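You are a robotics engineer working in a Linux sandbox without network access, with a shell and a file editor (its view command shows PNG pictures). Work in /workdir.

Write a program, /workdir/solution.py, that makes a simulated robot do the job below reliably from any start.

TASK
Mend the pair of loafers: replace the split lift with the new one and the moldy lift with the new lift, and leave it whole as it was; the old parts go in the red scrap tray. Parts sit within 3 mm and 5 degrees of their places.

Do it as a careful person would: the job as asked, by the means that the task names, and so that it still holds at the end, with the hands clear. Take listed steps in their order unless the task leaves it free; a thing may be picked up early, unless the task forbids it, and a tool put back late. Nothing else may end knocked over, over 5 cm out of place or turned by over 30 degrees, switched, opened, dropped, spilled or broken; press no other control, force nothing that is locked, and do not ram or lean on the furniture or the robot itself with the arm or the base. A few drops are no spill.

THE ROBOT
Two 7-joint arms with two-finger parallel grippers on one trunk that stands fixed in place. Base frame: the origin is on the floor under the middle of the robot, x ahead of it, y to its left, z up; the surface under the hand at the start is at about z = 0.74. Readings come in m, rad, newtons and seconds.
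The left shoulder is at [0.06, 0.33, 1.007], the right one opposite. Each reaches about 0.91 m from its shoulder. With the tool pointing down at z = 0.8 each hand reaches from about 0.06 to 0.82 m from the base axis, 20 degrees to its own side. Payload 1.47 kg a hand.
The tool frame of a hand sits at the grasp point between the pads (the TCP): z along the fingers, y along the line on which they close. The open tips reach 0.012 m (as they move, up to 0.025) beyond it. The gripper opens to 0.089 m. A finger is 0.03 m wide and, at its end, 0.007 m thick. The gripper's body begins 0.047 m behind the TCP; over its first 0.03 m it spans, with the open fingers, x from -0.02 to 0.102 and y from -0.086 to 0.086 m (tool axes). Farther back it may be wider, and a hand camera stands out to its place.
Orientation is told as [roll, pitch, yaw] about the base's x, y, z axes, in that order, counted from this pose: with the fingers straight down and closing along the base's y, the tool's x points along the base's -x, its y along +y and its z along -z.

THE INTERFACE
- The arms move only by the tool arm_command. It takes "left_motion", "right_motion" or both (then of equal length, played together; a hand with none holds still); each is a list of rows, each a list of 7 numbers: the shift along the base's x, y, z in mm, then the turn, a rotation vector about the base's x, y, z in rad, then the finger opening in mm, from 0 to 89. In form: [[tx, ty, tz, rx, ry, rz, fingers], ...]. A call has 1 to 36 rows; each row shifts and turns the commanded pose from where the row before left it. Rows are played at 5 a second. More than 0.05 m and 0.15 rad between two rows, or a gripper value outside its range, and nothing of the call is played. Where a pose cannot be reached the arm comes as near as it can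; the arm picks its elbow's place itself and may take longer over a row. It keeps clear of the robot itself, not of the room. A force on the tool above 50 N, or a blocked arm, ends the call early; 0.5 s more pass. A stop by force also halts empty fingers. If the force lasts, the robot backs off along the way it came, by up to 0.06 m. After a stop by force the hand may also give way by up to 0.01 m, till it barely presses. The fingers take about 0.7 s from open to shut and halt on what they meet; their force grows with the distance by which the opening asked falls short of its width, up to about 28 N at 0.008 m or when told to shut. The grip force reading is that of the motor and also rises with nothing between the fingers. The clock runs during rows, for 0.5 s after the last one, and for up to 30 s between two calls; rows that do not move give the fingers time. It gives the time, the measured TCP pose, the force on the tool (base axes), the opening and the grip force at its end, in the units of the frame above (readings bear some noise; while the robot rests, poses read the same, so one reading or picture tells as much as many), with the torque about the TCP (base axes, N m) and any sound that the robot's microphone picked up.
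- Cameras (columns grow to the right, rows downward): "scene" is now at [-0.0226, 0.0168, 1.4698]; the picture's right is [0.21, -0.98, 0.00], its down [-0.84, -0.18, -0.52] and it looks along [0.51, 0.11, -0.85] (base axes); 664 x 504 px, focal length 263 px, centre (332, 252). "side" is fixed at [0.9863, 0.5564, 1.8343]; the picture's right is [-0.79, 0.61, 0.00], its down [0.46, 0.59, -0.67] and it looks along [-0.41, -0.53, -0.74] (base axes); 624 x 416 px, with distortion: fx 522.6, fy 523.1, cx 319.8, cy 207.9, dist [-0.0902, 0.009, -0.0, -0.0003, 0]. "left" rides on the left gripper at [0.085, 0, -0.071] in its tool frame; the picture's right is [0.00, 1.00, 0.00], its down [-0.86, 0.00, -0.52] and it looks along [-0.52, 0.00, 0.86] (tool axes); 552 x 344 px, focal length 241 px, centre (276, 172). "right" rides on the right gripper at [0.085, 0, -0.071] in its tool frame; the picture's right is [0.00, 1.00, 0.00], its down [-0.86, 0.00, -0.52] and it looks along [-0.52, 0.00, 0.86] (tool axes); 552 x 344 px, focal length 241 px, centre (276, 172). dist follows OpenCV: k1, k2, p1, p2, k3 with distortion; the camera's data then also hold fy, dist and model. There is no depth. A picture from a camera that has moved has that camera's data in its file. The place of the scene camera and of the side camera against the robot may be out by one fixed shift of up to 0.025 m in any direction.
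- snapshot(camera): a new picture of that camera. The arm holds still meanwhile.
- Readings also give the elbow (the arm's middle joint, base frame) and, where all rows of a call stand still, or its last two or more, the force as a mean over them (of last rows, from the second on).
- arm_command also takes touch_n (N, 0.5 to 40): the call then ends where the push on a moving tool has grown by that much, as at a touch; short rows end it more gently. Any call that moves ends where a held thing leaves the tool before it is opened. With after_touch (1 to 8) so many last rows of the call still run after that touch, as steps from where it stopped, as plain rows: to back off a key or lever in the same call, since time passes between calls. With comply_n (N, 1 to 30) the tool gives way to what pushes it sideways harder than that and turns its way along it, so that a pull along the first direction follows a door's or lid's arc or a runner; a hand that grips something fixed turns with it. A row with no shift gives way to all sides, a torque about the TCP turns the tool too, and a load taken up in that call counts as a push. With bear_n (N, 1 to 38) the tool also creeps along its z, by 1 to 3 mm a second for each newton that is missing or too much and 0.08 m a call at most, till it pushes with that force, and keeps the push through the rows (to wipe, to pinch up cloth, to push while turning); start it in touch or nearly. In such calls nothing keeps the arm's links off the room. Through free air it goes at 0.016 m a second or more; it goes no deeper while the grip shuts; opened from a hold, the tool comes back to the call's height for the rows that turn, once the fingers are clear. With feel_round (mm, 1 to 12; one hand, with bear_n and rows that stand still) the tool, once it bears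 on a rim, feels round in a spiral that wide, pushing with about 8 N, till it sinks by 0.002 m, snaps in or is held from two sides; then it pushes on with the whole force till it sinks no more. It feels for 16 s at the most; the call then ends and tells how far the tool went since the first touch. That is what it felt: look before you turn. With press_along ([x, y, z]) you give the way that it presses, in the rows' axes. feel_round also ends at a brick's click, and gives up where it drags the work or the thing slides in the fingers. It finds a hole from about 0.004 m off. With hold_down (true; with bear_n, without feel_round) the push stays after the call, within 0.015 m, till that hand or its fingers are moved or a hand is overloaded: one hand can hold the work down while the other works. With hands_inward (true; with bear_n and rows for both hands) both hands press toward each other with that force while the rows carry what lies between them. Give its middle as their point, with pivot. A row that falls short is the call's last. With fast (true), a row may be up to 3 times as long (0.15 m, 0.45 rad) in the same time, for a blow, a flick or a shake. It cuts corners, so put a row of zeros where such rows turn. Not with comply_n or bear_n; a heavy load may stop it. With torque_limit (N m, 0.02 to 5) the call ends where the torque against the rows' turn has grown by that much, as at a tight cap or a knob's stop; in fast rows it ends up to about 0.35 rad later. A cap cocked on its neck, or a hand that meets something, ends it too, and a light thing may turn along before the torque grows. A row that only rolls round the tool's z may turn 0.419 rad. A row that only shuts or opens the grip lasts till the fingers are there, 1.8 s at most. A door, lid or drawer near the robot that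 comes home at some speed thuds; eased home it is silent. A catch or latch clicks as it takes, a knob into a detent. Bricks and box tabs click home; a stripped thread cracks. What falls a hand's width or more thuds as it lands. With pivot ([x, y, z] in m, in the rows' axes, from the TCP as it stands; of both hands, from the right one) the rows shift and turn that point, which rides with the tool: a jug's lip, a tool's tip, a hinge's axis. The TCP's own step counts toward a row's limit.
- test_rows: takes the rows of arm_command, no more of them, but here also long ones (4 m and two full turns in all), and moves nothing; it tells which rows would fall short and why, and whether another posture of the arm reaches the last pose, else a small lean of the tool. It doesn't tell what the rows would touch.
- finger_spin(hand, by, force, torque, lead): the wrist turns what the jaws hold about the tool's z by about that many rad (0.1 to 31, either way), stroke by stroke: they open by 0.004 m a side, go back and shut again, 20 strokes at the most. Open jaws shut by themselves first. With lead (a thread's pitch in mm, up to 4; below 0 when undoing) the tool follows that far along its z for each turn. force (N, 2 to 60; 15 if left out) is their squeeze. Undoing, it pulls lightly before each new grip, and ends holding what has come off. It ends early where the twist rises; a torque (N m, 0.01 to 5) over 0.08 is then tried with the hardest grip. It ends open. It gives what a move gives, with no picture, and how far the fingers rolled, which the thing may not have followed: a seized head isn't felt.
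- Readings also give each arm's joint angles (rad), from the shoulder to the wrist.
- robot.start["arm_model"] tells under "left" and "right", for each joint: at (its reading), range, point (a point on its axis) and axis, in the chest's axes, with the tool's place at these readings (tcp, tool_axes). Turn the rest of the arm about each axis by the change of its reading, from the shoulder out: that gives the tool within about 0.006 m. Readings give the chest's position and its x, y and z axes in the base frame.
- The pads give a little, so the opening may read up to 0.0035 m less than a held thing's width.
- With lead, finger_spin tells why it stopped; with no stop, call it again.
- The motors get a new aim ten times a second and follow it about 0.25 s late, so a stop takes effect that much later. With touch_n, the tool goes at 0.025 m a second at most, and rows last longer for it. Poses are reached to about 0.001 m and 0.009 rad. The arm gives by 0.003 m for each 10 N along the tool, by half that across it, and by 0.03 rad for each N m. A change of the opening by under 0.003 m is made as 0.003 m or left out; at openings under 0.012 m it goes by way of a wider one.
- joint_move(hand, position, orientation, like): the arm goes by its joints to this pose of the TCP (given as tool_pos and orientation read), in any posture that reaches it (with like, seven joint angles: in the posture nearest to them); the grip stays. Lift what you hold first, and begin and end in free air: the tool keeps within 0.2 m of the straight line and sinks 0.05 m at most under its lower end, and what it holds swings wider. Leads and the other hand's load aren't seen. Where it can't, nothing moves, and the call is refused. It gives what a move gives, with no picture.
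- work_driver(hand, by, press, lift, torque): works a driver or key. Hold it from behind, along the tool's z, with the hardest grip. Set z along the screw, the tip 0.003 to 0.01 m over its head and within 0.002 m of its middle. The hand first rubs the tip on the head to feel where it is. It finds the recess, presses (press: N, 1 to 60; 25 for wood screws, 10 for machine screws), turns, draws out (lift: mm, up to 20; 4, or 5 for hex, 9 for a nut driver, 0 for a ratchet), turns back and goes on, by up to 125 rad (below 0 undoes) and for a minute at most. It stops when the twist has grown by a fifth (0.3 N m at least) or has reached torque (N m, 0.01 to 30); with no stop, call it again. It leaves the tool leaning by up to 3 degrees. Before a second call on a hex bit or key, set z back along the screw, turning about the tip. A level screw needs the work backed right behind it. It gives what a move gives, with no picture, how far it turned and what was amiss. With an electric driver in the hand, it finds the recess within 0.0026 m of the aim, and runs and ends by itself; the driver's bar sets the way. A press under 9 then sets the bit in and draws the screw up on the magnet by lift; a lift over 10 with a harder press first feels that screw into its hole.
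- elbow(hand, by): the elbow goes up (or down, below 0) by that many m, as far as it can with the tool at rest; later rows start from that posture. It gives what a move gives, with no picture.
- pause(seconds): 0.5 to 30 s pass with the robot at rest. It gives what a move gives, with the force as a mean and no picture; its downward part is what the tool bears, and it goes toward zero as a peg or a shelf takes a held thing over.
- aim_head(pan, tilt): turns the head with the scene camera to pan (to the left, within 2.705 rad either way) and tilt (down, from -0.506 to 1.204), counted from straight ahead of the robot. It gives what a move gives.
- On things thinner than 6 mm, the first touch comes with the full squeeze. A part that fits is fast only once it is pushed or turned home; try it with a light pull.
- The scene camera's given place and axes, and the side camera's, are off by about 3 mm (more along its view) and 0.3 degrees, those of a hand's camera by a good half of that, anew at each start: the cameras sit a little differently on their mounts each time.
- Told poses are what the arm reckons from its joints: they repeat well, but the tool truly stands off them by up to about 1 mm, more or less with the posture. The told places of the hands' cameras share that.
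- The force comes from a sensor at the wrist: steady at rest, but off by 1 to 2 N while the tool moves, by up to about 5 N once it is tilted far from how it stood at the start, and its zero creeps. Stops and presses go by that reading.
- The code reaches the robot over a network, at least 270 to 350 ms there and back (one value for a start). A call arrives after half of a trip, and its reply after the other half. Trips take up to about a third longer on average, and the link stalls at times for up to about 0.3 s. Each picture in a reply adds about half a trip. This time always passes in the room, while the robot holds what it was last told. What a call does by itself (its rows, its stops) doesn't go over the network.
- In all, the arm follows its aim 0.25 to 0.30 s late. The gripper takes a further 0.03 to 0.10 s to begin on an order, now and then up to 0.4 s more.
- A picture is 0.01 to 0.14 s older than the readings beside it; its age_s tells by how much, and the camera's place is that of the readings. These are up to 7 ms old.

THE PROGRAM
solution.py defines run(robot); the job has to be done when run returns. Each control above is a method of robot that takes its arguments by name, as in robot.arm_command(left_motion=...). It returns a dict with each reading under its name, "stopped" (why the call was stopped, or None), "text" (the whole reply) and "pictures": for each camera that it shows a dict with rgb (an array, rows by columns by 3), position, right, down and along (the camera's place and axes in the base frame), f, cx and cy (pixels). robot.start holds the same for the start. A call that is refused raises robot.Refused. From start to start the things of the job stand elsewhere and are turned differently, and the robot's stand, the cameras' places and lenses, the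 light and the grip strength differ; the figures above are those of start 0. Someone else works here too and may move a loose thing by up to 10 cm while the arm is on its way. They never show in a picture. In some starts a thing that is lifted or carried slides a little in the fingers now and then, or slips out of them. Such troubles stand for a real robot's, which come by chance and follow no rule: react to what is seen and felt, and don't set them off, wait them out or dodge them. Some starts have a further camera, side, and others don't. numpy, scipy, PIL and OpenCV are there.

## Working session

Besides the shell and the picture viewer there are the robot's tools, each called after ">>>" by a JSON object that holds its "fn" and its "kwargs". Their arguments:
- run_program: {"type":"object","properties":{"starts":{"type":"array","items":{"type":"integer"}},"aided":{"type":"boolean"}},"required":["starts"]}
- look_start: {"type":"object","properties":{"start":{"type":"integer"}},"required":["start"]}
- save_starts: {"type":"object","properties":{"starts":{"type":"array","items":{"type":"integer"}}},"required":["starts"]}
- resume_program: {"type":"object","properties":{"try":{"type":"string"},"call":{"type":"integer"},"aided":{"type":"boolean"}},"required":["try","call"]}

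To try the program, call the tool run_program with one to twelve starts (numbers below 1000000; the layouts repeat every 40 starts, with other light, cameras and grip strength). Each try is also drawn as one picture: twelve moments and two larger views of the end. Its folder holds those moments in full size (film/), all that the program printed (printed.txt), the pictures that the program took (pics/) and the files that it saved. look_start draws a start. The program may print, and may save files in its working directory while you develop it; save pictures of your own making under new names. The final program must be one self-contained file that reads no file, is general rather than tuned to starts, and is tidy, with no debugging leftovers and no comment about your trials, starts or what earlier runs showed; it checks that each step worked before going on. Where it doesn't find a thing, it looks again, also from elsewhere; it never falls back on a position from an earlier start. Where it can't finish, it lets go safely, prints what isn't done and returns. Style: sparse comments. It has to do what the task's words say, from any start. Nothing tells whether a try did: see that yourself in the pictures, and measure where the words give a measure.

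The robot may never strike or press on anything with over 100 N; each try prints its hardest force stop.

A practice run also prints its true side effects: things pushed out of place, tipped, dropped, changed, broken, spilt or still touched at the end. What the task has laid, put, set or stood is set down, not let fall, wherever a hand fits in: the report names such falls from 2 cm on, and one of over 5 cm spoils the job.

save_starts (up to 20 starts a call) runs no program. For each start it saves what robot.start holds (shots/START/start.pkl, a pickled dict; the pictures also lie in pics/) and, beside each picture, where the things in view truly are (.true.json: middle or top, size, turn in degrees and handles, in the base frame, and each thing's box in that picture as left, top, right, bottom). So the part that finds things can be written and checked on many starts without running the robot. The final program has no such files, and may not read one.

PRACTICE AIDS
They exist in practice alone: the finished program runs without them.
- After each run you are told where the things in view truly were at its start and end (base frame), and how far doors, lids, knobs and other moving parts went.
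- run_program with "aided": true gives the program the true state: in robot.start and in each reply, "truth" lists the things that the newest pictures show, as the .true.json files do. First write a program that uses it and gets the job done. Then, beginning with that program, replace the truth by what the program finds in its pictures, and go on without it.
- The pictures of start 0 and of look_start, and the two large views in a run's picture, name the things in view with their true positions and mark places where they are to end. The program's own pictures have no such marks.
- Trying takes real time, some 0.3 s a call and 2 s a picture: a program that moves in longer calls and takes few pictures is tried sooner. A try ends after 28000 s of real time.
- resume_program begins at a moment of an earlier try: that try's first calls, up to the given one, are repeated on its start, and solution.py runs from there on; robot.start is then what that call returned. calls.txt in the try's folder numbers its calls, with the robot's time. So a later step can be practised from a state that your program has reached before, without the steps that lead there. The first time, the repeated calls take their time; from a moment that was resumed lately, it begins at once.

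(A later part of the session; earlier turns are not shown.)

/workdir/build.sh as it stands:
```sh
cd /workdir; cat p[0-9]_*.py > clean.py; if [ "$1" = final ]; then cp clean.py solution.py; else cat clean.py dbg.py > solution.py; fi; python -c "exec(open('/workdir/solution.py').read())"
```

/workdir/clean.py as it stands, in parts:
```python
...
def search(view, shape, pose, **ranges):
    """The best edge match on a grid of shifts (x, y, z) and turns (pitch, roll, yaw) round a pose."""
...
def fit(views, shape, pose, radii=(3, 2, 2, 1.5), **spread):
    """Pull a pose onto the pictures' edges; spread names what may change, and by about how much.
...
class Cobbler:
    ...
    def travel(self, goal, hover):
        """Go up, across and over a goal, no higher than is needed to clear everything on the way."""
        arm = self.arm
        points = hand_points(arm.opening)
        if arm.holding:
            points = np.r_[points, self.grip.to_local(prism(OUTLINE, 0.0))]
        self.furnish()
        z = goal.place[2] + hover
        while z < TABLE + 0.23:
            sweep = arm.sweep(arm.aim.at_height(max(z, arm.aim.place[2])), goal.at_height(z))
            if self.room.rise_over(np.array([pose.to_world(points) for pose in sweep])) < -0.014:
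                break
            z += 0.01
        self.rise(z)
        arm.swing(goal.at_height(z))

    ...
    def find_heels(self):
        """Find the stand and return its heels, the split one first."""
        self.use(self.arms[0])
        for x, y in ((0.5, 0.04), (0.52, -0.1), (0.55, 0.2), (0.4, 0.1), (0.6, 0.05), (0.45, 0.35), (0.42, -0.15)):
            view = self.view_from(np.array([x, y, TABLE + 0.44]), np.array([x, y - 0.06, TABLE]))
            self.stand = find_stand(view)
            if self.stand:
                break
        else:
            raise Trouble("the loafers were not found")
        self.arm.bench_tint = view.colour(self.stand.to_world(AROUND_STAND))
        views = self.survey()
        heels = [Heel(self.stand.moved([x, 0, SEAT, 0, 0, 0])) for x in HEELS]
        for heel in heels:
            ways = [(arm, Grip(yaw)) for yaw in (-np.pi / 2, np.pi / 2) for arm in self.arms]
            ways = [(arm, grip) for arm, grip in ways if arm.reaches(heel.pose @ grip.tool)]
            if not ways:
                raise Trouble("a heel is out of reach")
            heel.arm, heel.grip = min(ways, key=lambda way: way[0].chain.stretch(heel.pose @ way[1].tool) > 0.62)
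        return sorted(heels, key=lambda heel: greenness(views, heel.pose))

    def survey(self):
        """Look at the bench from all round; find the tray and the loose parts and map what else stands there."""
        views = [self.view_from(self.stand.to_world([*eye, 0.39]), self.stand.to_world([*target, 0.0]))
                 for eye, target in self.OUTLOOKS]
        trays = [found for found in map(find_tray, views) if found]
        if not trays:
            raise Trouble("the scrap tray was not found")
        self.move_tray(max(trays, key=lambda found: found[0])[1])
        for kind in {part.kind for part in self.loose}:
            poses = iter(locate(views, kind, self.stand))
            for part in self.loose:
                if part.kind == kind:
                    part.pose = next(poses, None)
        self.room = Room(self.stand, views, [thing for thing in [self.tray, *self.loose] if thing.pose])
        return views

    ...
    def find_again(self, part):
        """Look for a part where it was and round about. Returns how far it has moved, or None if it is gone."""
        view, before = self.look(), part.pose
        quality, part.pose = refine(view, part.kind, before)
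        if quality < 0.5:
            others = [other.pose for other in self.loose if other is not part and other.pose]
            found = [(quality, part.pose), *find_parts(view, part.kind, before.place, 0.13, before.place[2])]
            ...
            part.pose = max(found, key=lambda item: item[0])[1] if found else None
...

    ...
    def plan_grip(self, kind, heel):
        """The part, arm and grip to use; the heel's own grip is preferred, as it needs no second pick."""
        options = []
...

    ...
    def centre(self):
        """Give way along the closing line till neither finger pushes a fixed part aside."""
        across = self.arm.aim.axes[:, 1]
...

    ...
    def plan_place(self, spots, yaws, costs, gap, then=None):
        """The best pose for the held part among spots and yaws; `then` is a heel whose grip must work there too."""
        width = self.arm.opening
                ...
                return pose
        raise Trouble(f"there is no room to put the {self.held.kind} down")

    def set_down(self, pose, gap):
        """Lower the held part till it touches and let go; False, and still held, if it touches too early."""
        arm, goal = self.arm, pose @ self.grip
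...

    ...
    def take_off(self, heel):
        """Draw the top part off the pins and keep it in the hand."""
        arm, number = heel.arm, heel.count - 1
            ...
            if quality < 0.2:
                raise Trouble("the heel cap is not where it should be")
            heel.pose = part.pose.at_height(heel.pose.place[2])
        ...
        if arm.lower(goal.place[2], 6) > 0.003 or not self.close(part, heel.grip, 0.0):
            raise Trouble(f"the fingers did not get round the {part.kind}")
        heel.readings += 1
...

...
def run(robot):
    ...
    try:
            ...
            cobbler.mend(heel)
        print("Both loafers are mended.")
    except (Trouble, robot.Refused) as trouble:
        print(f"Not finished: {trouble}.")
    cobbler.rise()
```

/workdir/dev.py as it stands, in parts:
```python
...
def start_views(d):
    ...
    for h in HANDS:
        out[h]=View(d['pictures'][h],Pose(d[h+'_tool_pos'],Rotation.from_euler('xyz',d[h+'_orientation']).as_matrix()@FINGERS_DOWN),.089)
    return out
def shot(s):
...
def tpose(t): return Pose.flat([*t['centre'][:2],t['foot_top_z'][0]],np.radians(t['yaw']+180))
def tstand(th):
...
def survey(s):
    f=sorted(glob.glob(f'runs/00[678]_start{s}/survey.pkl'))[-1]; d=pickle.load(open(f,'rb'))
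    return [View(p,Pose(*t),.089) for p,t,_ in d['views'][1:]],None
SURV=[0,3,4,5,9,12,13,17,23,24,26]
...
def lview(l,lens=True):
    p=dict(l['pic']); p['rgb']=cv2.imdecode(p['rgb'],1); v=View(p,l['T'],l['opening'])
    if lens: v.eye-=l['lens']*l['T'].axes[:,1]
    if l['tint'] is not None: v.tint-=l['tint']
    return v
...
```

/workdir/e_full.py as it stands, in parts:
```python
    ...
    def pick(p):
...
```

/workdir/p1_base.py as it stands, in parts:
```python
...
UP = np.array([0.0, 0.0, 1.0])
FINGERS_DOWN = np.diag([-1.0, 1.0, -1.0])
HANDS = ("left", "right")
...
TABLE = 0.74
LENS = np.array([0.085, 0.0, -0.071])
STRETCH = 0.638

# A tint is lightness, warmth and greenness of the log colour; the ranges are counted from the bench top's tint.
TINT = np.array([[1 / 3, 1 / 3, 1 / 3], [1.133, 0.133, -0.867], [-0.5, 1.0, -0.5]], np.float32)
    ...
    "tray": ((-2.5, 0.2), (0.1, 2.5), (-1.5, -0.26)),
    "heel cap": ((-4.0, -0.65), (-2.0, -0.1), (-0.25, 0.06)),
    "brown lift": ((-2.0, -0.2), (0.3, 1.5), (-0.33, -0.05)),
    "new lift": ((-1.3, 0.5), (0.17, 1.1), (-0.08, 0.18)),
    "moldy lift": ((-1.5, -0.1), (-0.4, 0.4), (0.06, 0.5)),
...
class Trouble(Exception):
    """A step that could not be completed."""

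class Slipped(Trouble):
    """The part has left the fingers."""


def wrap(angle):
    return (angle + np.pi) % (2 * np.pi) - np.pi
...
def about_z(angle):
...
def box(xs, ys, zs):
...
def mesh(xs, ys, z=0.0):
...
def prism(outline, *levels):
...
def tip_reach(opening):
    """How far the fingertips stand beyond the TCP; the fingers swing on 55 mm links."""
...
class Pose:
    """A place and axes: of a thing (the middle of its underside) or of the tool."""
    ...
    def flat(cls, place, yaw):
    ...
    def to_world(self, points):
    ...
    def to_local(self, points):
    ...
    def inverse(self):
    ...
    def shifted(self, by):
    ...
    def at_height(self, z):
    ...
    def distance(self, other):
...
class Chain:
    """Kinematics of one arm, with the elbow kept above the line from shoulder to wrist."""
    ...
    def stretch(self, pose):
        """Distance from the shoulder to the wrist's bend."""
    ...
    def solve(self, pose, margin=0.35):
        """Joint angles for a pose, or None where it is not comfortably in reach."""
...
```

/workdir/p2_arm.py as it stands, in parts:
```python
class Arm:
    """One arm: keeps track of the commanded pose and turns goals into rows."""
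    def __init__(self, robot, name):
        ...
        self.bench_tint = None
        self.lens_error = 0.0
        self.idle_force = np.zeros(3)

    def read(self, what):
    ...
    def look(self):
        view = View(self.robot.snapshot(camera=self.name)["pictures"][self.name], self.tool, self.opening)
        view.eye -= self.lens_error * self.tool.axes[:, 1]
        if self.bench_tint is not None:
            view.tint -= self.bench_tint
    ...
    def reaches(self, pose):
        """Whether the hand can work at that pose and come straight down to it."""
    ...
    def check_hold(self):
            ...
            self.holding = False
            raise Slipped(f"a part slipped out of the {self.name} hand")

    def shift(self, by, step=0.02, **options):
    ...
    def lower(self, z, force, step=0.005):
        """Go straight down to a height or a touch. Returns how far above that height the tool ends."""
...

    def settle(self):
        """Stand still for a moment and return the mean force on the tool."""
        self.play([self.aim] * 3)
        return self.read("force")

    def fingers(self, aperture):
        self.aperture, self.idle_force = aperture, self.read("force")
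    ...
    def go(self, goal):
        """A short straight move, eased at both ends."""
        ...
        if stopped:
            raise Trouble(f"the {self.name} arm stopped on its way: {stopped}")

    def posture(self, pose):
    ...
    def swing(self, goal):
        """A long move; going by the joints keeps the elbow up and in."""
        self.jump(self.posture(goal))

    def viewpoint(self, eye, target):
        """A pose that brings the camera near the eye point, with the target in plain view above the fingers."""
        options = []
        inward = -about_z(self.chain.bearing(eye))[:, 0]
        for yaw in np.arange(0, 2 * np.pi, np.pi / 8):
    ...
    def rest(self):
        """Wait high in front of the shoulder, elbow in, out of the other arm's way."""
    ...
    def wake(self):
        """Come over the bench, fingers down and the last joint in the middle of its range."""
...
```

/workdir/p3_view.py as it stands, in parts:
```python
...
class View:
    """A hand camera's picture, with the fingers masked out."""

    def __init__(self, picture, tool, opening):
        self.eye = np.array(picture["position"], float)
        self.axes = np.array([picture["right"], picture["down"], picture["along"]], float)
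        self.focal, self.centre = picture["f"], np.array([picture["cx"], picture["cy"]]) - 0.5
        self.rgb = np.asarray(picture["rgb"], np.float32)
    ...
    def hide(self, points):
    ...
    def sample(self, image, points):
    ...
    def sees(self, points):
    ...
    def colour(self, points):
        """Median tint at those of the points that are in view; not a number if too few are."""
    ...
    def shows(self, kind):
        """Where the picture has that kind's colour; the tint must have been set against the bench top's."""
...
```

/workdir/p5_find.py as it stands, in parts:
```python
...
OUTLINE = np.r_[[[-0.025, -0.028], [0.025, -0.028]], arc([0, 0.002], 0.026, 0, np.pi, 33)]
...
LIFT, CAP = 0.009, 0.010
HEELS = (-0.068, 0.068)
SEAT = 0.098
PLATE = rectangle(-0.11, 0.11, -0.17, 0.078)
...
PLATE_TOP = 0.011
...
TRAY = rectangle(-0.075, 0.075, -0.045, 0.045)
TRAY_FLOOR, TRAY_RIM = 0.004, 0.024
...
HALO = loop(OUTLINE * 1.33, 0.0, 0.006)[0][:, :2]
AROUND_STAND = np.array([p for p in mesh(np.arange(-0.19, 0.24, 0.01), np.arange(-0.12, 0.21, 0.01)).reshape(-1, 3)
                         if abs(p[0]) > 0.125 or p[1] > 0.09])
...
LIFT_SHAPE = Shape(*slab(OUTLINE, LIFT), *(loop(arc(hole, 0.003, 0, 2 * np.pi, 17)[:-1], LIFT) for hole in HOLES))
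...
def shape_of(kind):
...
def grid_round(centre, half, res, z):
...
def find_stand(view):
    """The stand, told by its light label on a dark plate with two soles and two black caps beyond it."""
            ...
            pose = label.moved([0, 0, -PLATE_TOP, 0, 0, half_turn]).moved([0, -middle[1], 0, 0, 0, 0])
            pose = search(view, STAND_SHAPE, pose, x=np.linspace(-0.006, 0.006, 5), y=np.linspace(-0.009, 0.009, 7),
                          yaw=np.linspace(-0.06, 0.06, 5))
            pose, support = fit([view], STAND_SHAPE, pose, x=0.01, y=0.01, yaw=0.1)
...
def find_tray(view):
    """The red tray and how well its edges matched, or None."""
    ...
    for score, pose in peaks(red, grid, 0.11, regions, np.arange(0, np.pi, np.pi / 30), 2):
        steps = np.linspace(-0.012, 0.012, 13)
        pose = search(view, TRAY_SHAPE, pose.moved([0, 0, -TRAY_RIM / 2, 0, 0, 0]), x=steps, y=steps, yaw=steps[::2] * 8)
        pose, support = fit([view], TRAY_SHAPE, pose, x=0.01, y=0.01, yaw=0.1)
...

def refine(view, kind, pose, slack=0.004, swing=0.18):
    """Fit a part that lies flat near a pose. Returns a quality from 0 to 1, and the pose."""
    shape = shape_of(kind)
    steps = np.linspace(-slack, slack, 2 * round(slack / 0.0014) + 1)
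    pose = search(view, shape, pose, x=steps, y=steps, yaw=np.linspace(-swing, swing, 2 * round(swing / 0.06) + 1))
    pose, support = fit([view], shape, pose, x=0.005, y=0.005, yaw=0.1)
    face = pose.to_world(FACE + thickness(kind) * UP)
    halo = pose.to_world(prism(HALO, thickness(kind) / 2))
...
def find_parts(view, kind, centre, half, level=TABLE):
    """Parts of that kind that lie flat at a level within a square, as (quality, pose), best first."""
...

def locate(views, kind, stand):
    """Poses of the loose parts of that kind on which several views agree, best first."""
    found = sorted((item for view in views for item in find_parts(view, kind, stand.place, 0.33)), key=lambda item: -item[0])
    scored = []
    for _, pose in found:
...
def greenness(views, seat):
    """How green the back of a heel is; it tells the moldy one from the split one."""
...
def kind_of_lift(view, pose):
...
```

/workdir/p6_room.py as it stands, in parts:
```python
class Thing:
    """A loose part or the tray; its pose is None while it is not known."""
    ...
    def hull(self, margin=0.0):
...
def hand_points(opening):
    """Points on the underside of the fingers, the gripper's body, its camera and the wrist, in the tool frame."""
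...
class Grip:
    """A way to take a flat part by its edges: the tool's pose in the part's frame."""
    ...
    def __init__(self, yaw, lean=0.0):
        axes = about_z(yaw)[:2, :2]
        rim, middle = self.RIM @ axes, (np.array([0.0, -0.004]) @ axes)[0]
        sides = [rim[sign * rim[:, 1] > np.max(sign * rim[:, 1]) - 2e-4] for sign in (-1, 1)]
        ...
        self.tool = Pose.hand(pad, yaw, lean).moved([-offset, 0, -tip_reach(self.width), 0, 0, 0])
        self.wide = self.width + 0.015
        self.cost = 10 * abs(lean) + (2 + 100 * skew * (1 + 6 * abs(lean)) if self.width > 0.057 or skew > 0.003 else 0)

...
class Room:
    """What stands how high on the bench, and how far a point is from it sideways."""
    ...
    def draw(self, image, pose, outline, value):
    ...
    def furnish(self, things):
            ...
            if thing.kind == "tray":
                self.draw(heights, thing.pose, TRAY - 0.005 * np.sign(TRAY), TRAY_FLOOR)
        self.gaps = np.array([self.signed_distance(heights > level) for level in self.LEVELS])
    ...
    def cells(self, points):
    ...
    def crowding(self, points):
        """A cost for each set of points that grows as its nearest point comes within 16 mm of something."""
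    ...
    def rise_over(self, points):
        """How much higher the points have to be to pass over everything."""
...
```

```bash
cd /workdir; python - <<'E'
def sub(f,a,b):
    s=open(f).read(); assert s.count(a)==1,(f,a,s.count(a)); open(f,'w').write(s.replace(a,b))
sub('p1_base.py','LENS = np.array([0.085, 0.0, -0.071])\n','LENS = np.array([0.085, 0.0, -0.071])\nLENS_AXES = np.array([[0.0, 1.0, 0.0], [-0.8561, 0.0, -0.5168], [-0.5168, 0.0, 0.8561]])\n')
sub('p1_base.py','STRETCH = 0.638\n','STRETCH = 0.638\nOLD = ("split lift", "moldy lift")\n')
sub('p1_base.py','''class Slipped(Trouble):
    """The part has left the fingers."""


''','')
sub('p2_arm.py','        self.lens_error = 0.0\n','        self.lens, self.calibrated = LENS, False\n')
sub('p2_arm.py','''        view = View(self.robot.snapshot(camera=self.name)["pictures"][self.name], self.tool, self.opening)
        view.eye -= self.lens_error * self.tool.axes[:, 1]
''','''        self.state = {**self.state, **self.robot.snapshot(camera=self.name)}
        self.check_hold()
        view = View(self.state["pictures"][self.name], self.tool, self.lens, self.opening)
''')
sub('p2_arm.py','raise Slipped(','raise Trouble(')
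sub('p2_arm.py','''    def settle(self):
        """Stand still for a moment and return the mean force on the tool."""
        self.play([self.aim] * 3)
        return self.read("force")

''','')
sub('p2_arm.py','''        self.jump(self.posture(goal))

    def viewpoint''','''        try:
            self.jump(self.posture(goal))
        except self.robot.Refused:
            self.go(goal)

    def viewpoint''')
sub('p3_view.py','''    def __init__(self, picture, tool, opening):
        self.eye = np.array(picture["position"], float)
        self.axes = np.array([picture["right"], picture["down"], picture["along"]], float)
''','''    def __init__(self, picture, tool, lens, opening):
        self.eye, self.axes = tool.to_world(lens), LENS_AXES @ tool.axes.T
''')
sub('p5_find.py','''def refine(view, kind, pose, slack=0.004, swing=0.18):
    """Fit a part that lies flat near a pose. Returns a quality from 0 to 1, and the pose."""
    shape = shape_of(kind)
    steps = np.linspace(-slack, slack, 2 * round(slack / 0.0014) + 1)
    pose = search(view, shape, pose, x=steps, y=steps, yaw=np.linspace(-swing, swing, 2 * round(swing / 0.06) + 1))
    pose, support = fit([view], shape, pose, x=0.005, y=0.005, yaw=0.1)
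''','''def either_way(span, step):
    return np.linspace(-span, span, 2 * round(span / step) + 1)


def refine(view, kind, pose, across=0.004, along=0.004, swing=0.18):
    """Fit a part near a pose, in its own plane. Returns a quality from 0 to 1, and the pose."""
    shape = shape_of(kind)
    pose = search(view, shape, pose, x=either_way(across, 0.0014), y=either_way(along, 0.0014), yaw=either_way(swing, 0.06))
    pose, support = fit([view], shape, pose, x=across + 1e-6, y=along, yaw=0.1)
''')
sub('p5_find.py','''        steps = np.linspace(-0.012, 0.012, 13)
''','''        steps = either_way(0.012, 0.002)
''')
sub('p5_find.py','''x=np.linspace(-0.006, 0.006, 5), y=np.linspace(-0.009, 0.009, 7),
                          yaw=np.linspace(-0.06, 0.06, 5))''','''x=either_way(0.006, 0.003), y=either_way(0.009, 0.003), yaw=either_way(0.06, 0.03))''')
sub('p5_find.py','''def locate(views, kind, stand):
    """Poses of the loose parts of that kind on which several views agree, best first."""
    found = sorted((item for view in views for item in find_parts(view, kind, stand.place, 0.33)), key=lambda item: -item[0])
''','''def locate(views, kind, stand, levels):
    """Poses of the loose parts of that kind on which several views agree, best first."""
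    found = [item for view in views for level in levels for item in find_parts(view, kind, stand.place, 0.33, level)]
    found.sort(key=lambda item: -item[0])
''')
sub('p6_room.py','TRAY - 0.005 * np.sign(TRAY)','TRAY - 0.003 * np.sign(TRAY)')
sub('p6_room.py','np.array([0.0, -0.004]) @ axes','np.array([0.0, -0.002]) @ axes')
sub('p6_room.py','''        self.wide = self.width + 0.015
''','''        self.wide, self.square = self.width + 0.015, self.width < 0.0525
''')
E
cat > p7_job.py <<'E'


class Heel:
    """The seat of a heel, what is missing from its pins, and the arm and grip that work on it."""

    def __init__(self, pose):
        self.pose, self.readings = pose, 0
        self.missing = []
        self.spoilt = self.clicked = True
        self.name = self.arm = self.grip = None

    @property
    def free_level(self):
        return self.pose.shifted((3 - len(self.missing)) * LIFT * UP)

    @property
    def mended(self):
        return self.clicked and not self.spoilt

    def lose(self, kind):
        self.missing.append("new lift" if kind in OLD else kind)
        self.spoilt, self.clicked = self.spoilt and kind not in OLD, False

    def gain(self, kind):
        self.missing.pop()
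        self.spoilt = self.spoilt or kind in OLD

    def note(self, seen, kind):
        """Average in where a gripped part sat; the cap's reading only serves till a lift has been read."""
        self.readings += kind != "heel cap"
        x, y, _ = self.pose.to_local(seen.place)
        self.pose = self.pose.moved(np.array([x, y, 0, 0, 0, wrap(seen.yaw - self.pose.yaw)]) / max(self.readings, 1))


class Cobbler:
    # Where the camera goes and what it looks at, in the stand's frame.
    OUTLOOKS = (((-0.19, -0.03), (-0.17, 0.0)), ((-0.12, 0.19), (-0.1, 0.12)), ((0.05, 0.14), (0.05, 0.06)),
                ((0.2, 0.22), (0.22, 0.1)), ((0.3, 0.06), (0.26, 0.03)), ((0.19, -0.06), (0.2, -0.06)))
    GRIPS = [Grip(yaw, lean) for yaw in np.arange(-12, 12) * np.pi / 12 for lean in (0.0, 0.15, 0.3, 0.45, -0.2)]
    NUDGES = 0.0012 * np.array([(0, 0), (0, 1), (0, -1), (1, 0), (-1, 0), (1, 1), (-1, -1), (1, -1), (-1, 1), (0, 2), (0, -2)])

    def __init__(self, robot):
        self.robot = robot
        self.arms = [Arm(robot, name) for name in HANDS]
        self.arm = self.stand = self.room = None
        self.tray = Thing("tray")
        self.loose = [Thing("new lift"), Thing("new lift")]
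        self.scrapped, self.blocked = {}, []
        self.held = self.grip = None
        self.ready = False

    # Getting about

    def use(self, arm):
        if arm is self.arm:
            return
        if self.arm:
            self.rise()
        for other in self.arms:
            if other is not arm:
                other.rest()
        arm.wake()
        self.arm = arm
        if self.stand and arm.bench_tint is None:
            view = self.view_from(self.stand.to_world([0.0, 0.1, 0.39]), self.stand.to_world([0.0, 0.1, 0.0]))
            arm.bench_tint = view.colour(self.stand.to_world(AROUND_STAND))

    def rise(self, z=TABLE + 0.3):
        if self.arm.aim.place[2] < z:
            self.arm.go(self.arm.aim.at_height(z))

    def look(self):
        view = self.arm.look()
        if self.arm.holding:
            self.held.pose = self.arm.tool @ self.grip.inverse()
            view.hide(self.held.hull(0.003))
        return view

    def view_from(self, eye, target):
        self.rise()
        self.arm.swing(self.arm.viewpoint(eye, target))
        return self.look()

    def travel(self, goal, hover):
        """Go up, across and over a goal, no higher than is needed to clear everything on the way."""
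        arm = self.arm
        points = hand_points(arm.opening)
        if arm.holding:
            points = np.r_[points, self.grip.to_local(prism(OUTLINE, 0.0))]
        self.furnish()
        z = goal.place[2] + hover
        while z < TABLE + 0.23:
            sweep = arm.sweep(arm.aim.at_height(max(z, arm.aim.place[2])), goal.at_height(z))
            if self.room.rise_over(np.array([pose.to_world(points) for pose in sweep])) < -0.014:
                break
            z += 0.01
        self.rise(z)
        arm.swing(goal.at_height(z))

    # Keeping track of the bench

    def furnish(self, without=None):
        things = [thing for thing in [self.tray, *self.loose] if thing.pose and thing is not without]
        self.room.furnish(things + [Thing(kind, self.tray.pose @ pose) for kind, pose in self.scrapped.items()])

    def find_heels(self):
        """Find the stand and return its heels, the split one first."""
        self.use(self.arms[0])
        for x, y in ((0.5, 0.04), (0.52, -0.1), (0.55, 0.2), (0.4, 0.1), (0.6, 0.05), (0.45, 0.35), (0.42, -0.15)):
            view = self.view_from(np.array([x, y, TABLE + 0.44]), np.array([x, y - 0.06, TABLE]))
            self.stand = find_stand(view)
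            if self.stand:
                break
        else:
            raise Trouble("the loafers were not found")
        self.arm.bench_tint = view.colour(self.stand.to_world(AROUND_STAND))
        views = self.survey()
        heels = [Heel(self.stand.moved([x, 0, SEAT, 0, 0, 0])) for x in HEELS]
        heels.sort(key=lambda heel: greenness(views, heel.pose))
        for heel, name in zip(heels, OLD):
            ways = [(arm, Grip(yaw)) for yaw in (-np.pi / 2, np.pi / 2) for arm in self.arms]
            ways = [(arm, grip) for arm, grip in ways if arm.reaches(heel.pose @ grip.tool)]
            if not ways:
                raise Trouble("a heel is out of reach")
            heel.name = name
            heel.arm, heel.grip = min(ways, key=lambda way: way[0].chain.stretch(heel.pose @ way[1].tool) > 0.62)
        return heels

    def survey(self, levels=(TABLE,)):
        """Look at the bench from all round; find the tray and the loose parts and map what else stands there."""
        views = [self.view_from(self.stand.to_world([*eye, 0.39]), self.stand.to_world([*target, 0.0]))
                 for eye, target in self.OUTLOOKS]
        trays = [found for found in map(find_tray, views) if found]
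        if not trays:
            raise Trouble("the scrap tray was not found")
        self.move_tray(max(trays, key=lambda found: found[0])[1])
        for kind in {part.kind for part in self.loose}:
            poses = iter(locate(views, kind, self.stand, levels))
            for part in self.loose:
                if part.kind == kind:
                    part.pose = next(poses, None)
        self.room = Room(self.stand, views, [thing for thing in [self.tray, *self.loose] if thing.pose])
        return views

    def move_tray(self, pose):
        if self.tray.pose and abs(wrap(pose.yaw - self.tray.pose.yaw)) > np.pi / 2:
            pose = pose.moved([0, 0, 0, 0, 0, np.pi])
        self.tray.pose = pose

    def find_again(self, part):
        """Look for a part where it was and round about. Returns how far it has moved, or None if it is gone."""
        view, before = self.look(), part.pose
        quality, part.pose = refine(view, part.kind, before)
        if quality < 0.5:
            others = [other.pose for other in self.loose if other is not part and other.pose]
            found = [(quality, part.pose), *find_parts(view, part.kind, before.place, 0.13, before.place[2])]
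            found = [item for item in found if item[0] > 0.4 and all(item[1].distance(other) > 0.02 for other in others)]
            part.pose = max(found, key=lambda item: item[0])[1] if found else None
        return part.pose and part.pose.distance(before) + 0.05 * abs(wrap(part.pose.yaw - before.yaw))

    # Picking up and setting down

    def plan_grip(self, kind, heel):
        """The part, arm and grip to use; the heel's own grip is preferred, as it needs no second pick."""
        options = []
        for part in self.loose:
            if part.kind == kind and part.pose:
                self.furnish(without=part)
                for grip in [heel.grip, *self.GRIPS]:
                    tool = part.pose @ grip.tool
                    cost = grip.cost + self.room.crowding(part.pose.to_world(grip.points())) + 5 * (grip is not heel.grip)
                    cost += sum(20 for other in self.blocked if other.distance(tool) < 0.02 and abs(wrap(other.yaw - tool.yaw)) < 0.4)
                    options += [(cost + 6 * (arm is not heel.arm), part, arm, grip) for arm in self.arms]
        for _, part, arm, grip in sorted(options, key=lambda option: option[0]):
            if arm.reaches(part.pose @ grip.tool):
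                return part, arm, grip
        return None

    def pick_up(self, kind, heel):
        """One try at a loose part; it ends empty-handed if the part has moved or something is in the way."""
        plan = self.plan_grip(kind, heel)
        if not plan:
            self.survey((TABLE, TABLE + PLATE_TOP))
            plan = self.plan_grip(kind, heel)
        if not plan:
            raise Trouble(f"no {kind} was found within reach")
        part, arm, grip = plan
        self.use(arm)
        arm.fingers(grip.wide)
        self.travel(part.pose @ grip.tool, 0.08)
        for height in (0.03, 0.0):
            moved = self.find_again(part)
            if moved is None or moved > 0.012:
                return
            goal = part.pose @ grip.tool
            arm.go(goal.at_height(arm.aim.place[2]))
            if arm.lower(goal.place[2] + height, 5) > 0.003:
                self.blocked.append(goal)
                arm.shift(0.02 * UP)
                return
        if self.close(part, grip):
            self.loose.remove(part)
            self.ready = arm is heel.arm and grip is heel.grip and arm.opening < 0.0535
            arm.shift(0.02 * UP, 0.007)

    def close(self, part, grip):
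        """Shut the fingers on a part that is still at rest, and see how it sits between them."""
        arm = self.arm
        width = arm.fingers(0.04)
        if not 0.047 < width < 0.068:
            arm.fingers(grip.wide)
            return False
        self.centre()
        view = arm.look()
        if grip.square and width < 0.0535:
            pose = part.pose.moved([part.pose.to_local(arm.tool.place)[0], 0, 0, 0, 0, 0])
            if part.kind != "heel cap" and not arm.calibrated:
                self.calibrate(view, part.kind, pose)
            quality, pose = refine(view, part.kind, pose, 0.0, 0.006, 0.06)
        else:
            quality, pose = refine(view, part.kind, part.pose, 0.006, 0.006, 0.9)
        arm.holding, self.held, self.grip = True, part, pose.inverse() @ arm.tool
        return True

    def centre(self):
        """Give way along the closing line till neither finger pushes a fixed part aside."""
        across = self.arm.aim.axes[:, 1]
        for _ in range(3):
            push = (self.arm.read("force") - self.arm.idle_force) @ across
            if abs(push) < 2.0:
                break
            self.arm.shift(np.clip(2e-4 * push, -0.002, 0.002) * across)

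    def calibrate(self, view, kind, pose):
        """Correct the camera's place by a lift whose height is known and which lies midway between the fingers."""
        arm = self.arm
        seen, support = fit([view], LIFT_SHAPE, refine(view, kind, pose)[1], x=0.003, y=0.005, z=0.003, yaw=0.05)
        if support > 0.5:
            arm.lens = arm.lens - (pose.to_local(seen.place) * [1, 0, 1]) @ pose.axes.T @ arm.tool.axes
            arm.calibrated, view.eye = True, arm.tool.to_world(arm.lens)

    def has_slid(self):
        view, before = self.arm.look(), self.arm.tool @ self.grip.inverse()
        now = refine(view, self.held.kind, before, 0.0, 0.012, 0.06)[1]
        return now.distance(before) > 0.0008 or abs(wrap(now.yaw - before.yaw)) > 0.025

    def release(self, gap=0.012):
        self.arm.holding = False
        self.arm.fingers(self.arm.opening + gap)
        self.arm.shift(0.03 * UP, 0.01)

    def plan_place(self, spots, yaws, costs, gap, then=None):
        """The best pose for the held part among spots and yaws; `then` is a heel whose grip must work there too."""
        width = self.arm.opening
        hand = self.grip.to_world(np.r_[hand_points(width + gap), hand_points(width)[:6]])
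        hand = np.r_[hand, prism(HALO / 1.33, 0.003), *([then.grip.points()] if then else [])]
        table = np.array([costs + self.room.crowding(spots[:, None] + hand @ about_z(yaw).T)
                          + 0.4 * abs(wrap(yaw + self.grip.yaw - self.arm.aim.yaw)) for yaw in yaws])
        for index in np.argsort(table, axis=None)[:6000]:
            pose = Pose.flat(spots[index % len(spots)], yaws[index // len(spots)])
            if self.arm.reaches(pose @ self.grip) and (not then or then.arm.reaches(pose @ then.grip.tool)):
                return pose
        raise Trouble(f"there is no room to put the {self.held.kind} down")

    def set_down(self, pose, gap):
        """Lower the held part till it touches and let go; False, and still held, if it touches too early."""
        arm, goal = self.arm, pose @ self.grip
        arm.go(goal.at_height(arm.aim.place[2]))
        if arm.lower(goal.place[2] - 0.002, 3.5) > 0.013:
            arm.shift(0.03 * UP)
            return False
        self.release(gap)
        return True

    def park(self, heel):
        """One try at setting the held part down on a bare place where the heel's grip can take it up again."""
        self.furnish()
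        spots = grid_round(self.stand.place, 0.3, 0.008, TABLE).reshape(-1, 3)
        spots = spots[self.room.elbow_room[self.room.cells(spots)] > 0.036]
        costs = 8 * np.linalg.norm(spots - heel.pose.place, axis=1)
        costs += (np.maximum(0, 0.052 - self.room.elbow_room[self.room.cells(spots)]) / 0.007) ** 2
        pose = self.plan_place(spots, self.stand.yaw + np.arange(24) * np.pi / 12, costs, 0.012, heel)
        self.travel(pose @ self.grip, 0.08)
        view, patch = self.look(), pose.to_world(mesh(*[np.linspace(-0.03, 0.03, 9)] * 2).reshape(-1, 3))
        clutter = view.sees(patch) & (view.sample(view.shows("bench"), patch) < 0.5)
        if clutter.mean() < 0.1 and self.set_down(pose, 0.012):
            self.loose.append(Thing(self.held.kind, pose))
            self.held = None
        else:
            self.room.draw(self.room.bare, pose, OUTLINE, 0)

    def scrap(self):
        """One try at setting the held part down in the free end of the tray."""
        self.furnish()
        if self.scrapped:
            # The fingertips stay just above the first lift.
            slots = np.array([[-0.031 * np.sign(pose.place[0]), 0.0, TRAY_FLOOR + LIFT] for pose in self.scrapped.values()])
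        else:
            slots = box((-0.026, 0.026), (0.0,), (TRAY_FLOOR,))
        before = self.tray.pose
        yaws = before.yaw - self.grip.yaw + np.arange(4) * np.pi / 2
        slot = before.inverse() @ self.plan_place(before.to_world(slots), yaws, 0.0, 0.005)
        self.travel(before @ slot @ self.grip, 0.1)
        found = find_tray(self.look())
        if not found:
            self.survey()
            return
        self.move_tray(found[1])
        if self.tray.pose.distance(before) < 0.012 and self.set_down(self.tray.pose @ slot, 0.005):
            self.scrapped[self.held.kind] = slot.at_height(TRAY_FLOOR)
            self.held = None
            self.arm.shift(0.06 * UP)
            self.look()

    # Work on the heels

    def hover(self, heel, level):
        """Bring the open hand over a level of a heel and look at it."""
        self.use(heel.arm)
        self.arm.fingers(heel.grip.wide)
        self.travel(level @ heel.grip.tool, 0.03)
        self.arm.go((level @ heel.grip.tool).shifted(0.03 * UP))
        return self.look()

    def take_off(self, heel):
        """Draw the top part off the pins and keep it in the hand."""
        arm, level = heel.arm, heel.free_level.shifted(-LIFT * UP)
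        view = self.hover(heel, level)
        part = Thing(kind_of_lift(view, level) if heel.missing else "heel cap", level)
        if not heel.missing:
            quality, part.pose = refine(view, part.kind, level, 0.008, 0.008)
            if quality < 0.2:
                raise Trouble("the heel cap is not where it should be")
        goal = part.pose @ heel.grip.tool
        arm.go(goal.at_height(arm.aim.place[2]))
        if arm.lower(goal.place[2], 6) > 0.003 or not self.close(part, heel.grip):
            raise Trouble(f"the fingers did not get round the {part.kind}")
        heel.note(arm.tool @ self.grip.inverse(), part.kind)
        heel.lose(part.kind)
        self.ready = False
        arm.shift((heel.pose.place[2] + PINS + 0.012 - level.place[2]) * UP, 0.005)

    def put_on(self, heel):
        """Slide the held part down the pins; it stays in the hand, for a fresh grip, if it has slid or will not go on."""
        arm, seat, kind = self.arm, heel.free_level, self.held.kind
        above = heel.pose.place[2] + PINS + 0.006 - seat.place[2]
        self.travel(seat @ self.grip, above)
        self.ready = False
        for nudge in self.NUDGES:
            if self.has_slid():
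                return
            goal = seat.moved([*nudge, 0, 0, 0, 0]) @ self.grip
            arm.go(goal.shifted(above * UP))
            arm.sounds.clear()
            if arm.lower(goal.place[2] - 0.003, 10, 0.004) < 0.007:
                self.release()
                if not self.sits_on(heel, kind, self.look()):
                    raise Trouble(f"the {kind} does not sit on its heel")
                return
            arm.go(goal.shifted(above * UP))
        raise Trouble(f"the {kind} does not go onto the pins")

    def sits_on(self, heel, kind, view):
        """Whether the part that has just left the hand is seated on the heel; if so, that is noted."""
        quality, pose = refine(view, kind, heel.free_level)
        if quality < 0.25 or pose.distance(heel.pose) > 0.003 or abs(wrap(pose.yaw - heel.pose.yaw)) > 0.08:
            return False
        heel.gain(kind)
        heel.clicked = kind == "heel cap" and "snap" in self.arm.sounds
        self.held = None
        return True

    def press(self, heel):
        """Press the cap with the fingertips, harder and harder, till it clicks."""
        arm, top = heel.arm, heel.pose.shifted((2 * LIFT + CAP) * UP)
        goal = top @ heel.grip.tool.at_height(tip_reach(0.02))
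        self.use(arm)
        arm.fingers(0.02)
        self.travel(goal, 0.015)
        arm.sounds.clear()
        idle = arm.read("force")[2]
        arm.lower(goal.place[2] - 0.004, 6)
        for _ in range(10):
            if "snap" in arm.sounds or abs(arm.read("force")[2] - idle) > 38:
                break
            arm.shift(-0.002 * UP)
        arm.go(goal.shifted(0.03 * UP))
        heel.clicked = "snap" in arm.sounds
        if not heel.clicked:
            raise Trouble("the heel cap did not click")

    def recover(self, heel):
        """Account for a part that has slipped out: it is back on the pins, or it has to be looked for."""
        kind = self.held.kind
        self.arm.shift(0.02 * UP)
        if not self.sits_on(heel, kind, self.hover(heel, heel.free_level)):
            self.loose.append(Thing(kind))
            self.held = None
            self.survey((TABLE, TABLE + PLATE_TOP))

    def step(self, heel):
        """Do the next thing that this heel needs."""
        strays = [part.kind for part in self.loose if part.kind in OLD]
        if self.held and not self.arm.holding:
            self.recover(heel)
        elif self.held and self.held.kind in OLD:
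            self.scrap()
        elif self.held and self.ready:
            self.put_on(heel)
        elif self.held:
            self.park(heel)
        elif strays:
            self.pick_up(strays[0], heel)
        elif heel.spoilt:
            self.take_off(heel)
        elif heel.missing:
            self.pick_up(heel.missing[-1], heel)
        else:
            self.press(heel)

    def mend(self, heel):
        setbacks = 0
        for _ in range(80):
            try:
                self.step(heel)
            except (Trouble, self.robot.Refused) as trouble:
                print(f"Setback: {trouble}.")
                setbacks += 1
            if heel.mended or setbacks > 5:
                return


def run(robot):
    cobbler = Cobbler(robot)
    try:
        heels = cobbler.find_heels()
        for heel in heels:
            cobbler.mend(heel)
            if not heel.mended:
                raise Trouble(f"the heel that had the {heel.name} is not mended")
        print("Both loafers are mended.")
    except (Trouble, robot.Refused) as trouble:
        print(f"Not finished: {trouble}.")
    cobbler.rise()
E
sed -i 's/^SEAT = 0.098/SEAT, PINS = 0.098, 0.026/' p5_find.py
cat > dbg.py <<'E'


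import pickle, functools, traceback
LOG=[]; DEPTH=[0]; COB=[None]; TR=open('trace.txt','w'); TRUTH=[None]
def say(*a): print(*a,file=TR,flush=True)
def _fmt(a):
    if isinstance(a,Pose): return f'P({a.place[0]:.4f},{a.place[1]:.4f},{a.place[2]:.4f};{np.degrees(a.yaw):.1f})'
    if isinstance(a,Thing): return f'{a.kind}@{a.pose and _fmt(a.pose)}'
    if isinstance(a,Grip): return f'G({np.degrees(a.tool.yaw):.0f},{a.tool.lean:.2f})'
    if isinstance(a,Arm): return a.name
    if isinstance(a,Heel): return 'H'+_fmt(a.pose)
    if isinstance(a,(tuple,list)): return '('+','.join(_fmt(x) for x in a[:6])+')'
    if isinstance(a,(float,np.floating)): return f'{a:.4f}'
    if isinstance(a,(np.ndarray,View)): return '.'
    return str(a)[:160]
def _trace(owner,name,skip=1,when=lambda r:True,extra=lambda a:''):
    f=owner[name] if isinstance(owner,dict) else getattr(owner,name)
    @functools.wraps(f)
    def g(*a,**k):
        if isinstance(a[0],Cobbler): COB[0]=a[0]
        DEPTH[0]+=1
        try: r=f(*a,**k)
        except Exception as e:
            DEPTH[0]-=1; c=COB[0]; say(' '*DEPTH[0]+f"{name} !! {type(e).__name__} {e} [t{c.arm.state['clock'] if c and c.arm else 0:.0f} pic{len(LOG)-1}]"); raise
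        DEPTH[0]-=1
        c=COB[0]
        if when(r): say(f"{' '*DEPTH[0]}{name}{_fmt(a[skip:])} -> {_fmt(r)} {extra(a)} [t{c.arm.state['clock'] if c and c.arm else 0:.0f} pic{len(LOG)-1}]")
        return r
    if isinstance(owner,dict): owner[name]=g
    else: setattr(owner,name,g)
for n in 'find_heels find_again plan_grip pick_up close plan_place set_down park scrap take_off put_on press has_slid sits_on recover in_tray hunt turn_over let_go check_tray'.split():
    if hasattr(Cobbler,n): _trace(Cobbler,n)
_trace(Cobbler,'survey',extra=lambda a:_fmt(a[0].loose)+_fmt(a[0].tray)); _trace(Cobbler,'calibrate',extra=lambda a:np.round(1000*(a[0].arm.lens-LENS),2))
_trace(Arm,'lower',extra=lambda a:np.round(a[0].read('force'),1)); _trace(globals(),'kind_of_lift'); _trace(globals(),'greenness')
_trace(globals(),'refine',when=lambda r:not any(f.name in('locate','find_parts','find_fallen') for f in traceback.extract_stack()))
_play=Arm.play
def play(self,poses,**o):
    try: return _play(self,poses,**o)
    finally:
        s=self.state
        if s.get('heard') or (s['stopped'] and "row's line" not in s['stopped']) or 'out of reach' in s['text']: say('   >>',s['clock'],s.get('heard'),s['stopped'],_fmt(self.tool),self.opening,np.round(self.read('force'),1),(s['text'].splitlines()[-3:],self.read('joint angles')) if 'out of reach' in s['text'] else '')
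Arm.play=play
_jump=Arm.jump
def jump(self,q):
    t=self.state['clock']
    try: _jump(self,q)
    except Exception as e: say('   >> jump failed',type(e).__name__,e); raise
    finally:
        dq=np.abs(self.read('joint angles')-q).max(); e=np.linalg.norm(self.tool.place-self.aim.place)
        if dq>.3 or e>.003 or self.state['stopped'] or self.state.get('heard'): say('   >> jump',round(self.state['clock']-t,1),'dq',round(dq,2),'err',round(e,4),self.state['stopped'],self.state.get('heard'),_fmt(self.tool))
Arm.jump=jump
class Spy:
    def __init__(s,r): s.r=r
    def __getattr__(s,n): return getattr(s.r,n)
    def snapshot(s,camera):
        r=s.r.snapshot(camera=camera); c=COB[0]; a=c.arm; p=dict(r['pictures'][camera]); p['rgb']=cv2.imencode('.png',np.asarray(p['rgb']))[1]
        if not LOG: say('snapshot keys',list(r))
        a.state={**a.state,**r}
        LOG.append(dict(tag=[f.name for f in traceback.extract_stack() if f.name not in('g','look','snapshot','hover')][-1],pic=p,tool=(a.tool.place,a.tool.axes),opening=a.opening,tint=a.bench_tint,lens=a.lens,
            truth=r.get('truth'),held=c.held and (c.held.kind,c.grip and (c.grip.place,c.grip.axes)),t=a.state['clock'],arm=a.name,aim=(a.aim.place,a.aim.axes),q=a.read('joint angles'),stand=c.stand and (c.stand.place,c.stand.axes),tray=c.tray.pose and (c.tray.pose.place,c.tray.pose.axes)))
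        return r
_run=run
def run(robot):
    try: _run(Spy(robot))
    finally: pickle.dump(LOG,open('log.pkl','wb'))
E
python - <<'E'
s=open('/workdir/dev.py').read()
s=s.replace("FINGERS_DOWN),.089)","FINGERS_DOWN),LENS,.089)").replace("View(p,Pose(*t),.089)","View(p,Pose(*t),LENS,.089)")
s=s.replace("""v=View(p,l['T'],l['opening'])
    if lens: v.eye-=l['lens']*l['T'].axes[:,1]
""","""v=View(p,l['T'],l['lens'] if lens and np.ndim(l['lens']) else LENS,l['opening'])
""")
open('/workdir/dev.py','w').write(s)
E
cat > t.py <<'E'
from dev import *
for s in range(28):
    d,th=shot(s)
    for h in HANDS:
        T=Pose(d[h+'_tool_pos'],Rotation.from_euler('xyz',d[h+'_orientation']).as_matrix()@FINGERS_DOWN); p=d['pictures'][h]
        R=np.array([p['right'],p['down'],p['along']])@T.axes
        assert np.abs(R-LENS_AXES).max()<.005 and np.abs(T.to_local(p['position'])-LENS).max()<.002,(s,h)
    st=tstand(th); ch={h:Chain(d['arm_model'][h],np.array(d['chest position']),np.array(d['chest axes'])) for h in HANDS}
    reach=lambda h,p: all(ch[h].solve(p.shifted(r*UP)) is not None for r in (.1,0))
    tr=tpose([t for t in th if 'tray' in t['name']][0]); out=[]
    for x in HEELS:
        hp=st.moved([x,0,SEAT,0,0,0]); ways=[(h,Grip(y)) for y in (-np.pi/2,np.pi/2) for h in HANDS]; ways=[w for w in ways if reach(w[0],hp@w[1].tool)]
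        h,g=min(ways,key=lambda w:ch[w[0]].stretch(hp@w[1].tool)>.62)
        ok=[''.join(str(int(reach(h,tr.moved([sx,0,.004,0,0,k*np.pi/2])@g.tool))) for k in range(4)) for sx in (-.03,.03)]
        out.append((h,round(np.degrees(g.tool.yaw)),ok))
    print(s,np.round(st.place[:2],2),round(np.degrees(st.yaw)),np.round(st.to_local(tr.place)[:2],2),out)
E
python t.py; sh build.sh
```

```text
0 [ 0.46 -0.04] 0 [-0.11  0.16] [('left', -90, ['1111', '1111']), ('left', -90, ['1111', '1111'])]
1 [ 0.51 -0.19] 0 [-0.11  0.16] [('left', -90, ['1111', '1111']), ('right', -90, ['1111', '1111'])]
2 [ 0.51 -0.04] 0 [-0.11  0.16] [('left', -90, ['1111', '1111']), ('left', -90, ['1111', '1111'])]
3 [ 0.56 -0.04] 0 [-0.06  0.16] [('left', -90, ['1110', '1110']), ('left', -90, ['1110', '1110'])]
4 [ 0.6  -0.02] 45 [-0.11  0.16] [('right', -90, ['1011', '1011']), ('left', 90, ['1101', '1101'])]
5 [ 0.51 -0.19] 0 [-0.03  0.16] [('left', -90, ['1111', '1111']), ('right', -90, ['1111', '1111'])]
6 [ 0.46 -0.09] 0 [-0.11  0.16] [('left', -90, ['1111', '1111']), ('left', -90, ['1111', '1111'])]
7 [ 0.51 -0.09] 0 [-0.11  0.16] [('left', -90, ['1111', '1111']), ('left', -90, ['1111', '1111'])]
8 [ 0.51 -0.04] 0 [-0.06  0.15] [('left', -90, ['1111', '1111']), ('left', -90, ['1111', '1111'])]
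9 [ 0.56 -0.04] 0 [-0.11  0.16] [('left', -90, ['1111', '1111']), ('left', -90, ['1111', '1111'])]
10 [ 0.46 -0.09] 0 [-0.11  0.16] [('left', -90, ['1111', '1111']), ('left', -90, ['1111', '1111'])]
11 [ 0.46 -0.04] 0 [-0.11  0.16] [('left', -90, ['1111', '1111']), ('left', -90, ['1111', '1111'])]
12 [ 0.46 -0.04] 0 [0.   0.13] [('left', -90, ['1111', '1111']), ('left', -90, ['1111', '1111'])]
13 [ 0.51 -0.14] 0 [-0.11  0.16] [('left', -90, ['1111', '1111']), ('right', -90, ['1111', '1111'])]
14 [ 0.46 -0.04] 0 [0.01 0.15] [('left', -90, ['1011', '1011']), ('left', -90, ['1011', '1011'])]
15 [ 0.56 -0.14] 0 [-0.11  0.16] [('left', -90, ['1111', '1111']), ('right', -90, ['1111', '1111'])]
16 [ 0.56 -0.04] 0 [-0.02  0.17] [('left', -90, ['1110', '1110']), ('left', -90, ['1110', '1110'])]
17 [ 0.56 -0.19] 0 [-0.11  0.16] [('left', -90, ['1111', '1111']), ('right', -90, ['1111', '1111'])]
18 [ 0.46 -0.04] 0 [-0.    0.16] [('left', -90, ['1011', '1011']), ('left', -90, ['1011', '1011'])]
19 [ 0.51 -0.04] 0 [-0.11  0.16] [('left', -90, ['1111', '1111']), ('left', -90, ['1111', '1111'])]
20 [ 0.46 -0.09] 0 [-0.11  0.16] [('left', -90, ['1111', '1111']), ('left', -90, ['1111', '1111'])]
21 [ 0.51 -0.09] 0 [-0.11  0.16] [('left', -90, ['1111', '1111']), ('left', -90, ['1111', '1111'])]
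22 [ 0.51 -0.04] 0 [-0.04  0.17] [('left', -90, ['1111', '1111']), ('left', -90, ['1111', '1111'])]
23 [ 0.6  -0.02] 45 [-0.16  0.02] [('right', -90, ['1111', '0111']), ('left', 90, ['1011', '1011'])]
24 [ 0.46 -0.04] 0 [-0.11  0.16] [('left', -90, ['1111', '1111']), ('left', -90, ['1111', '1111'])]
25 [ 0.46 -0.04] 0 [-0.11  0.16] [('left', -90, ['1111', '1111']), ('left', -90, ['1111', '1111'])]
26 [ 0.56 -0.09] 0 [-0.11  0.16] [('left', -90, ['1111', '1111']), ('right', -90, ['1111', '1111'])]
27 [ 0.46 -0.04] 0 [-0.11  0.16] [('left', -90, ['1111', '1111']), ('left', -90, ['1111', '1111'])]
```

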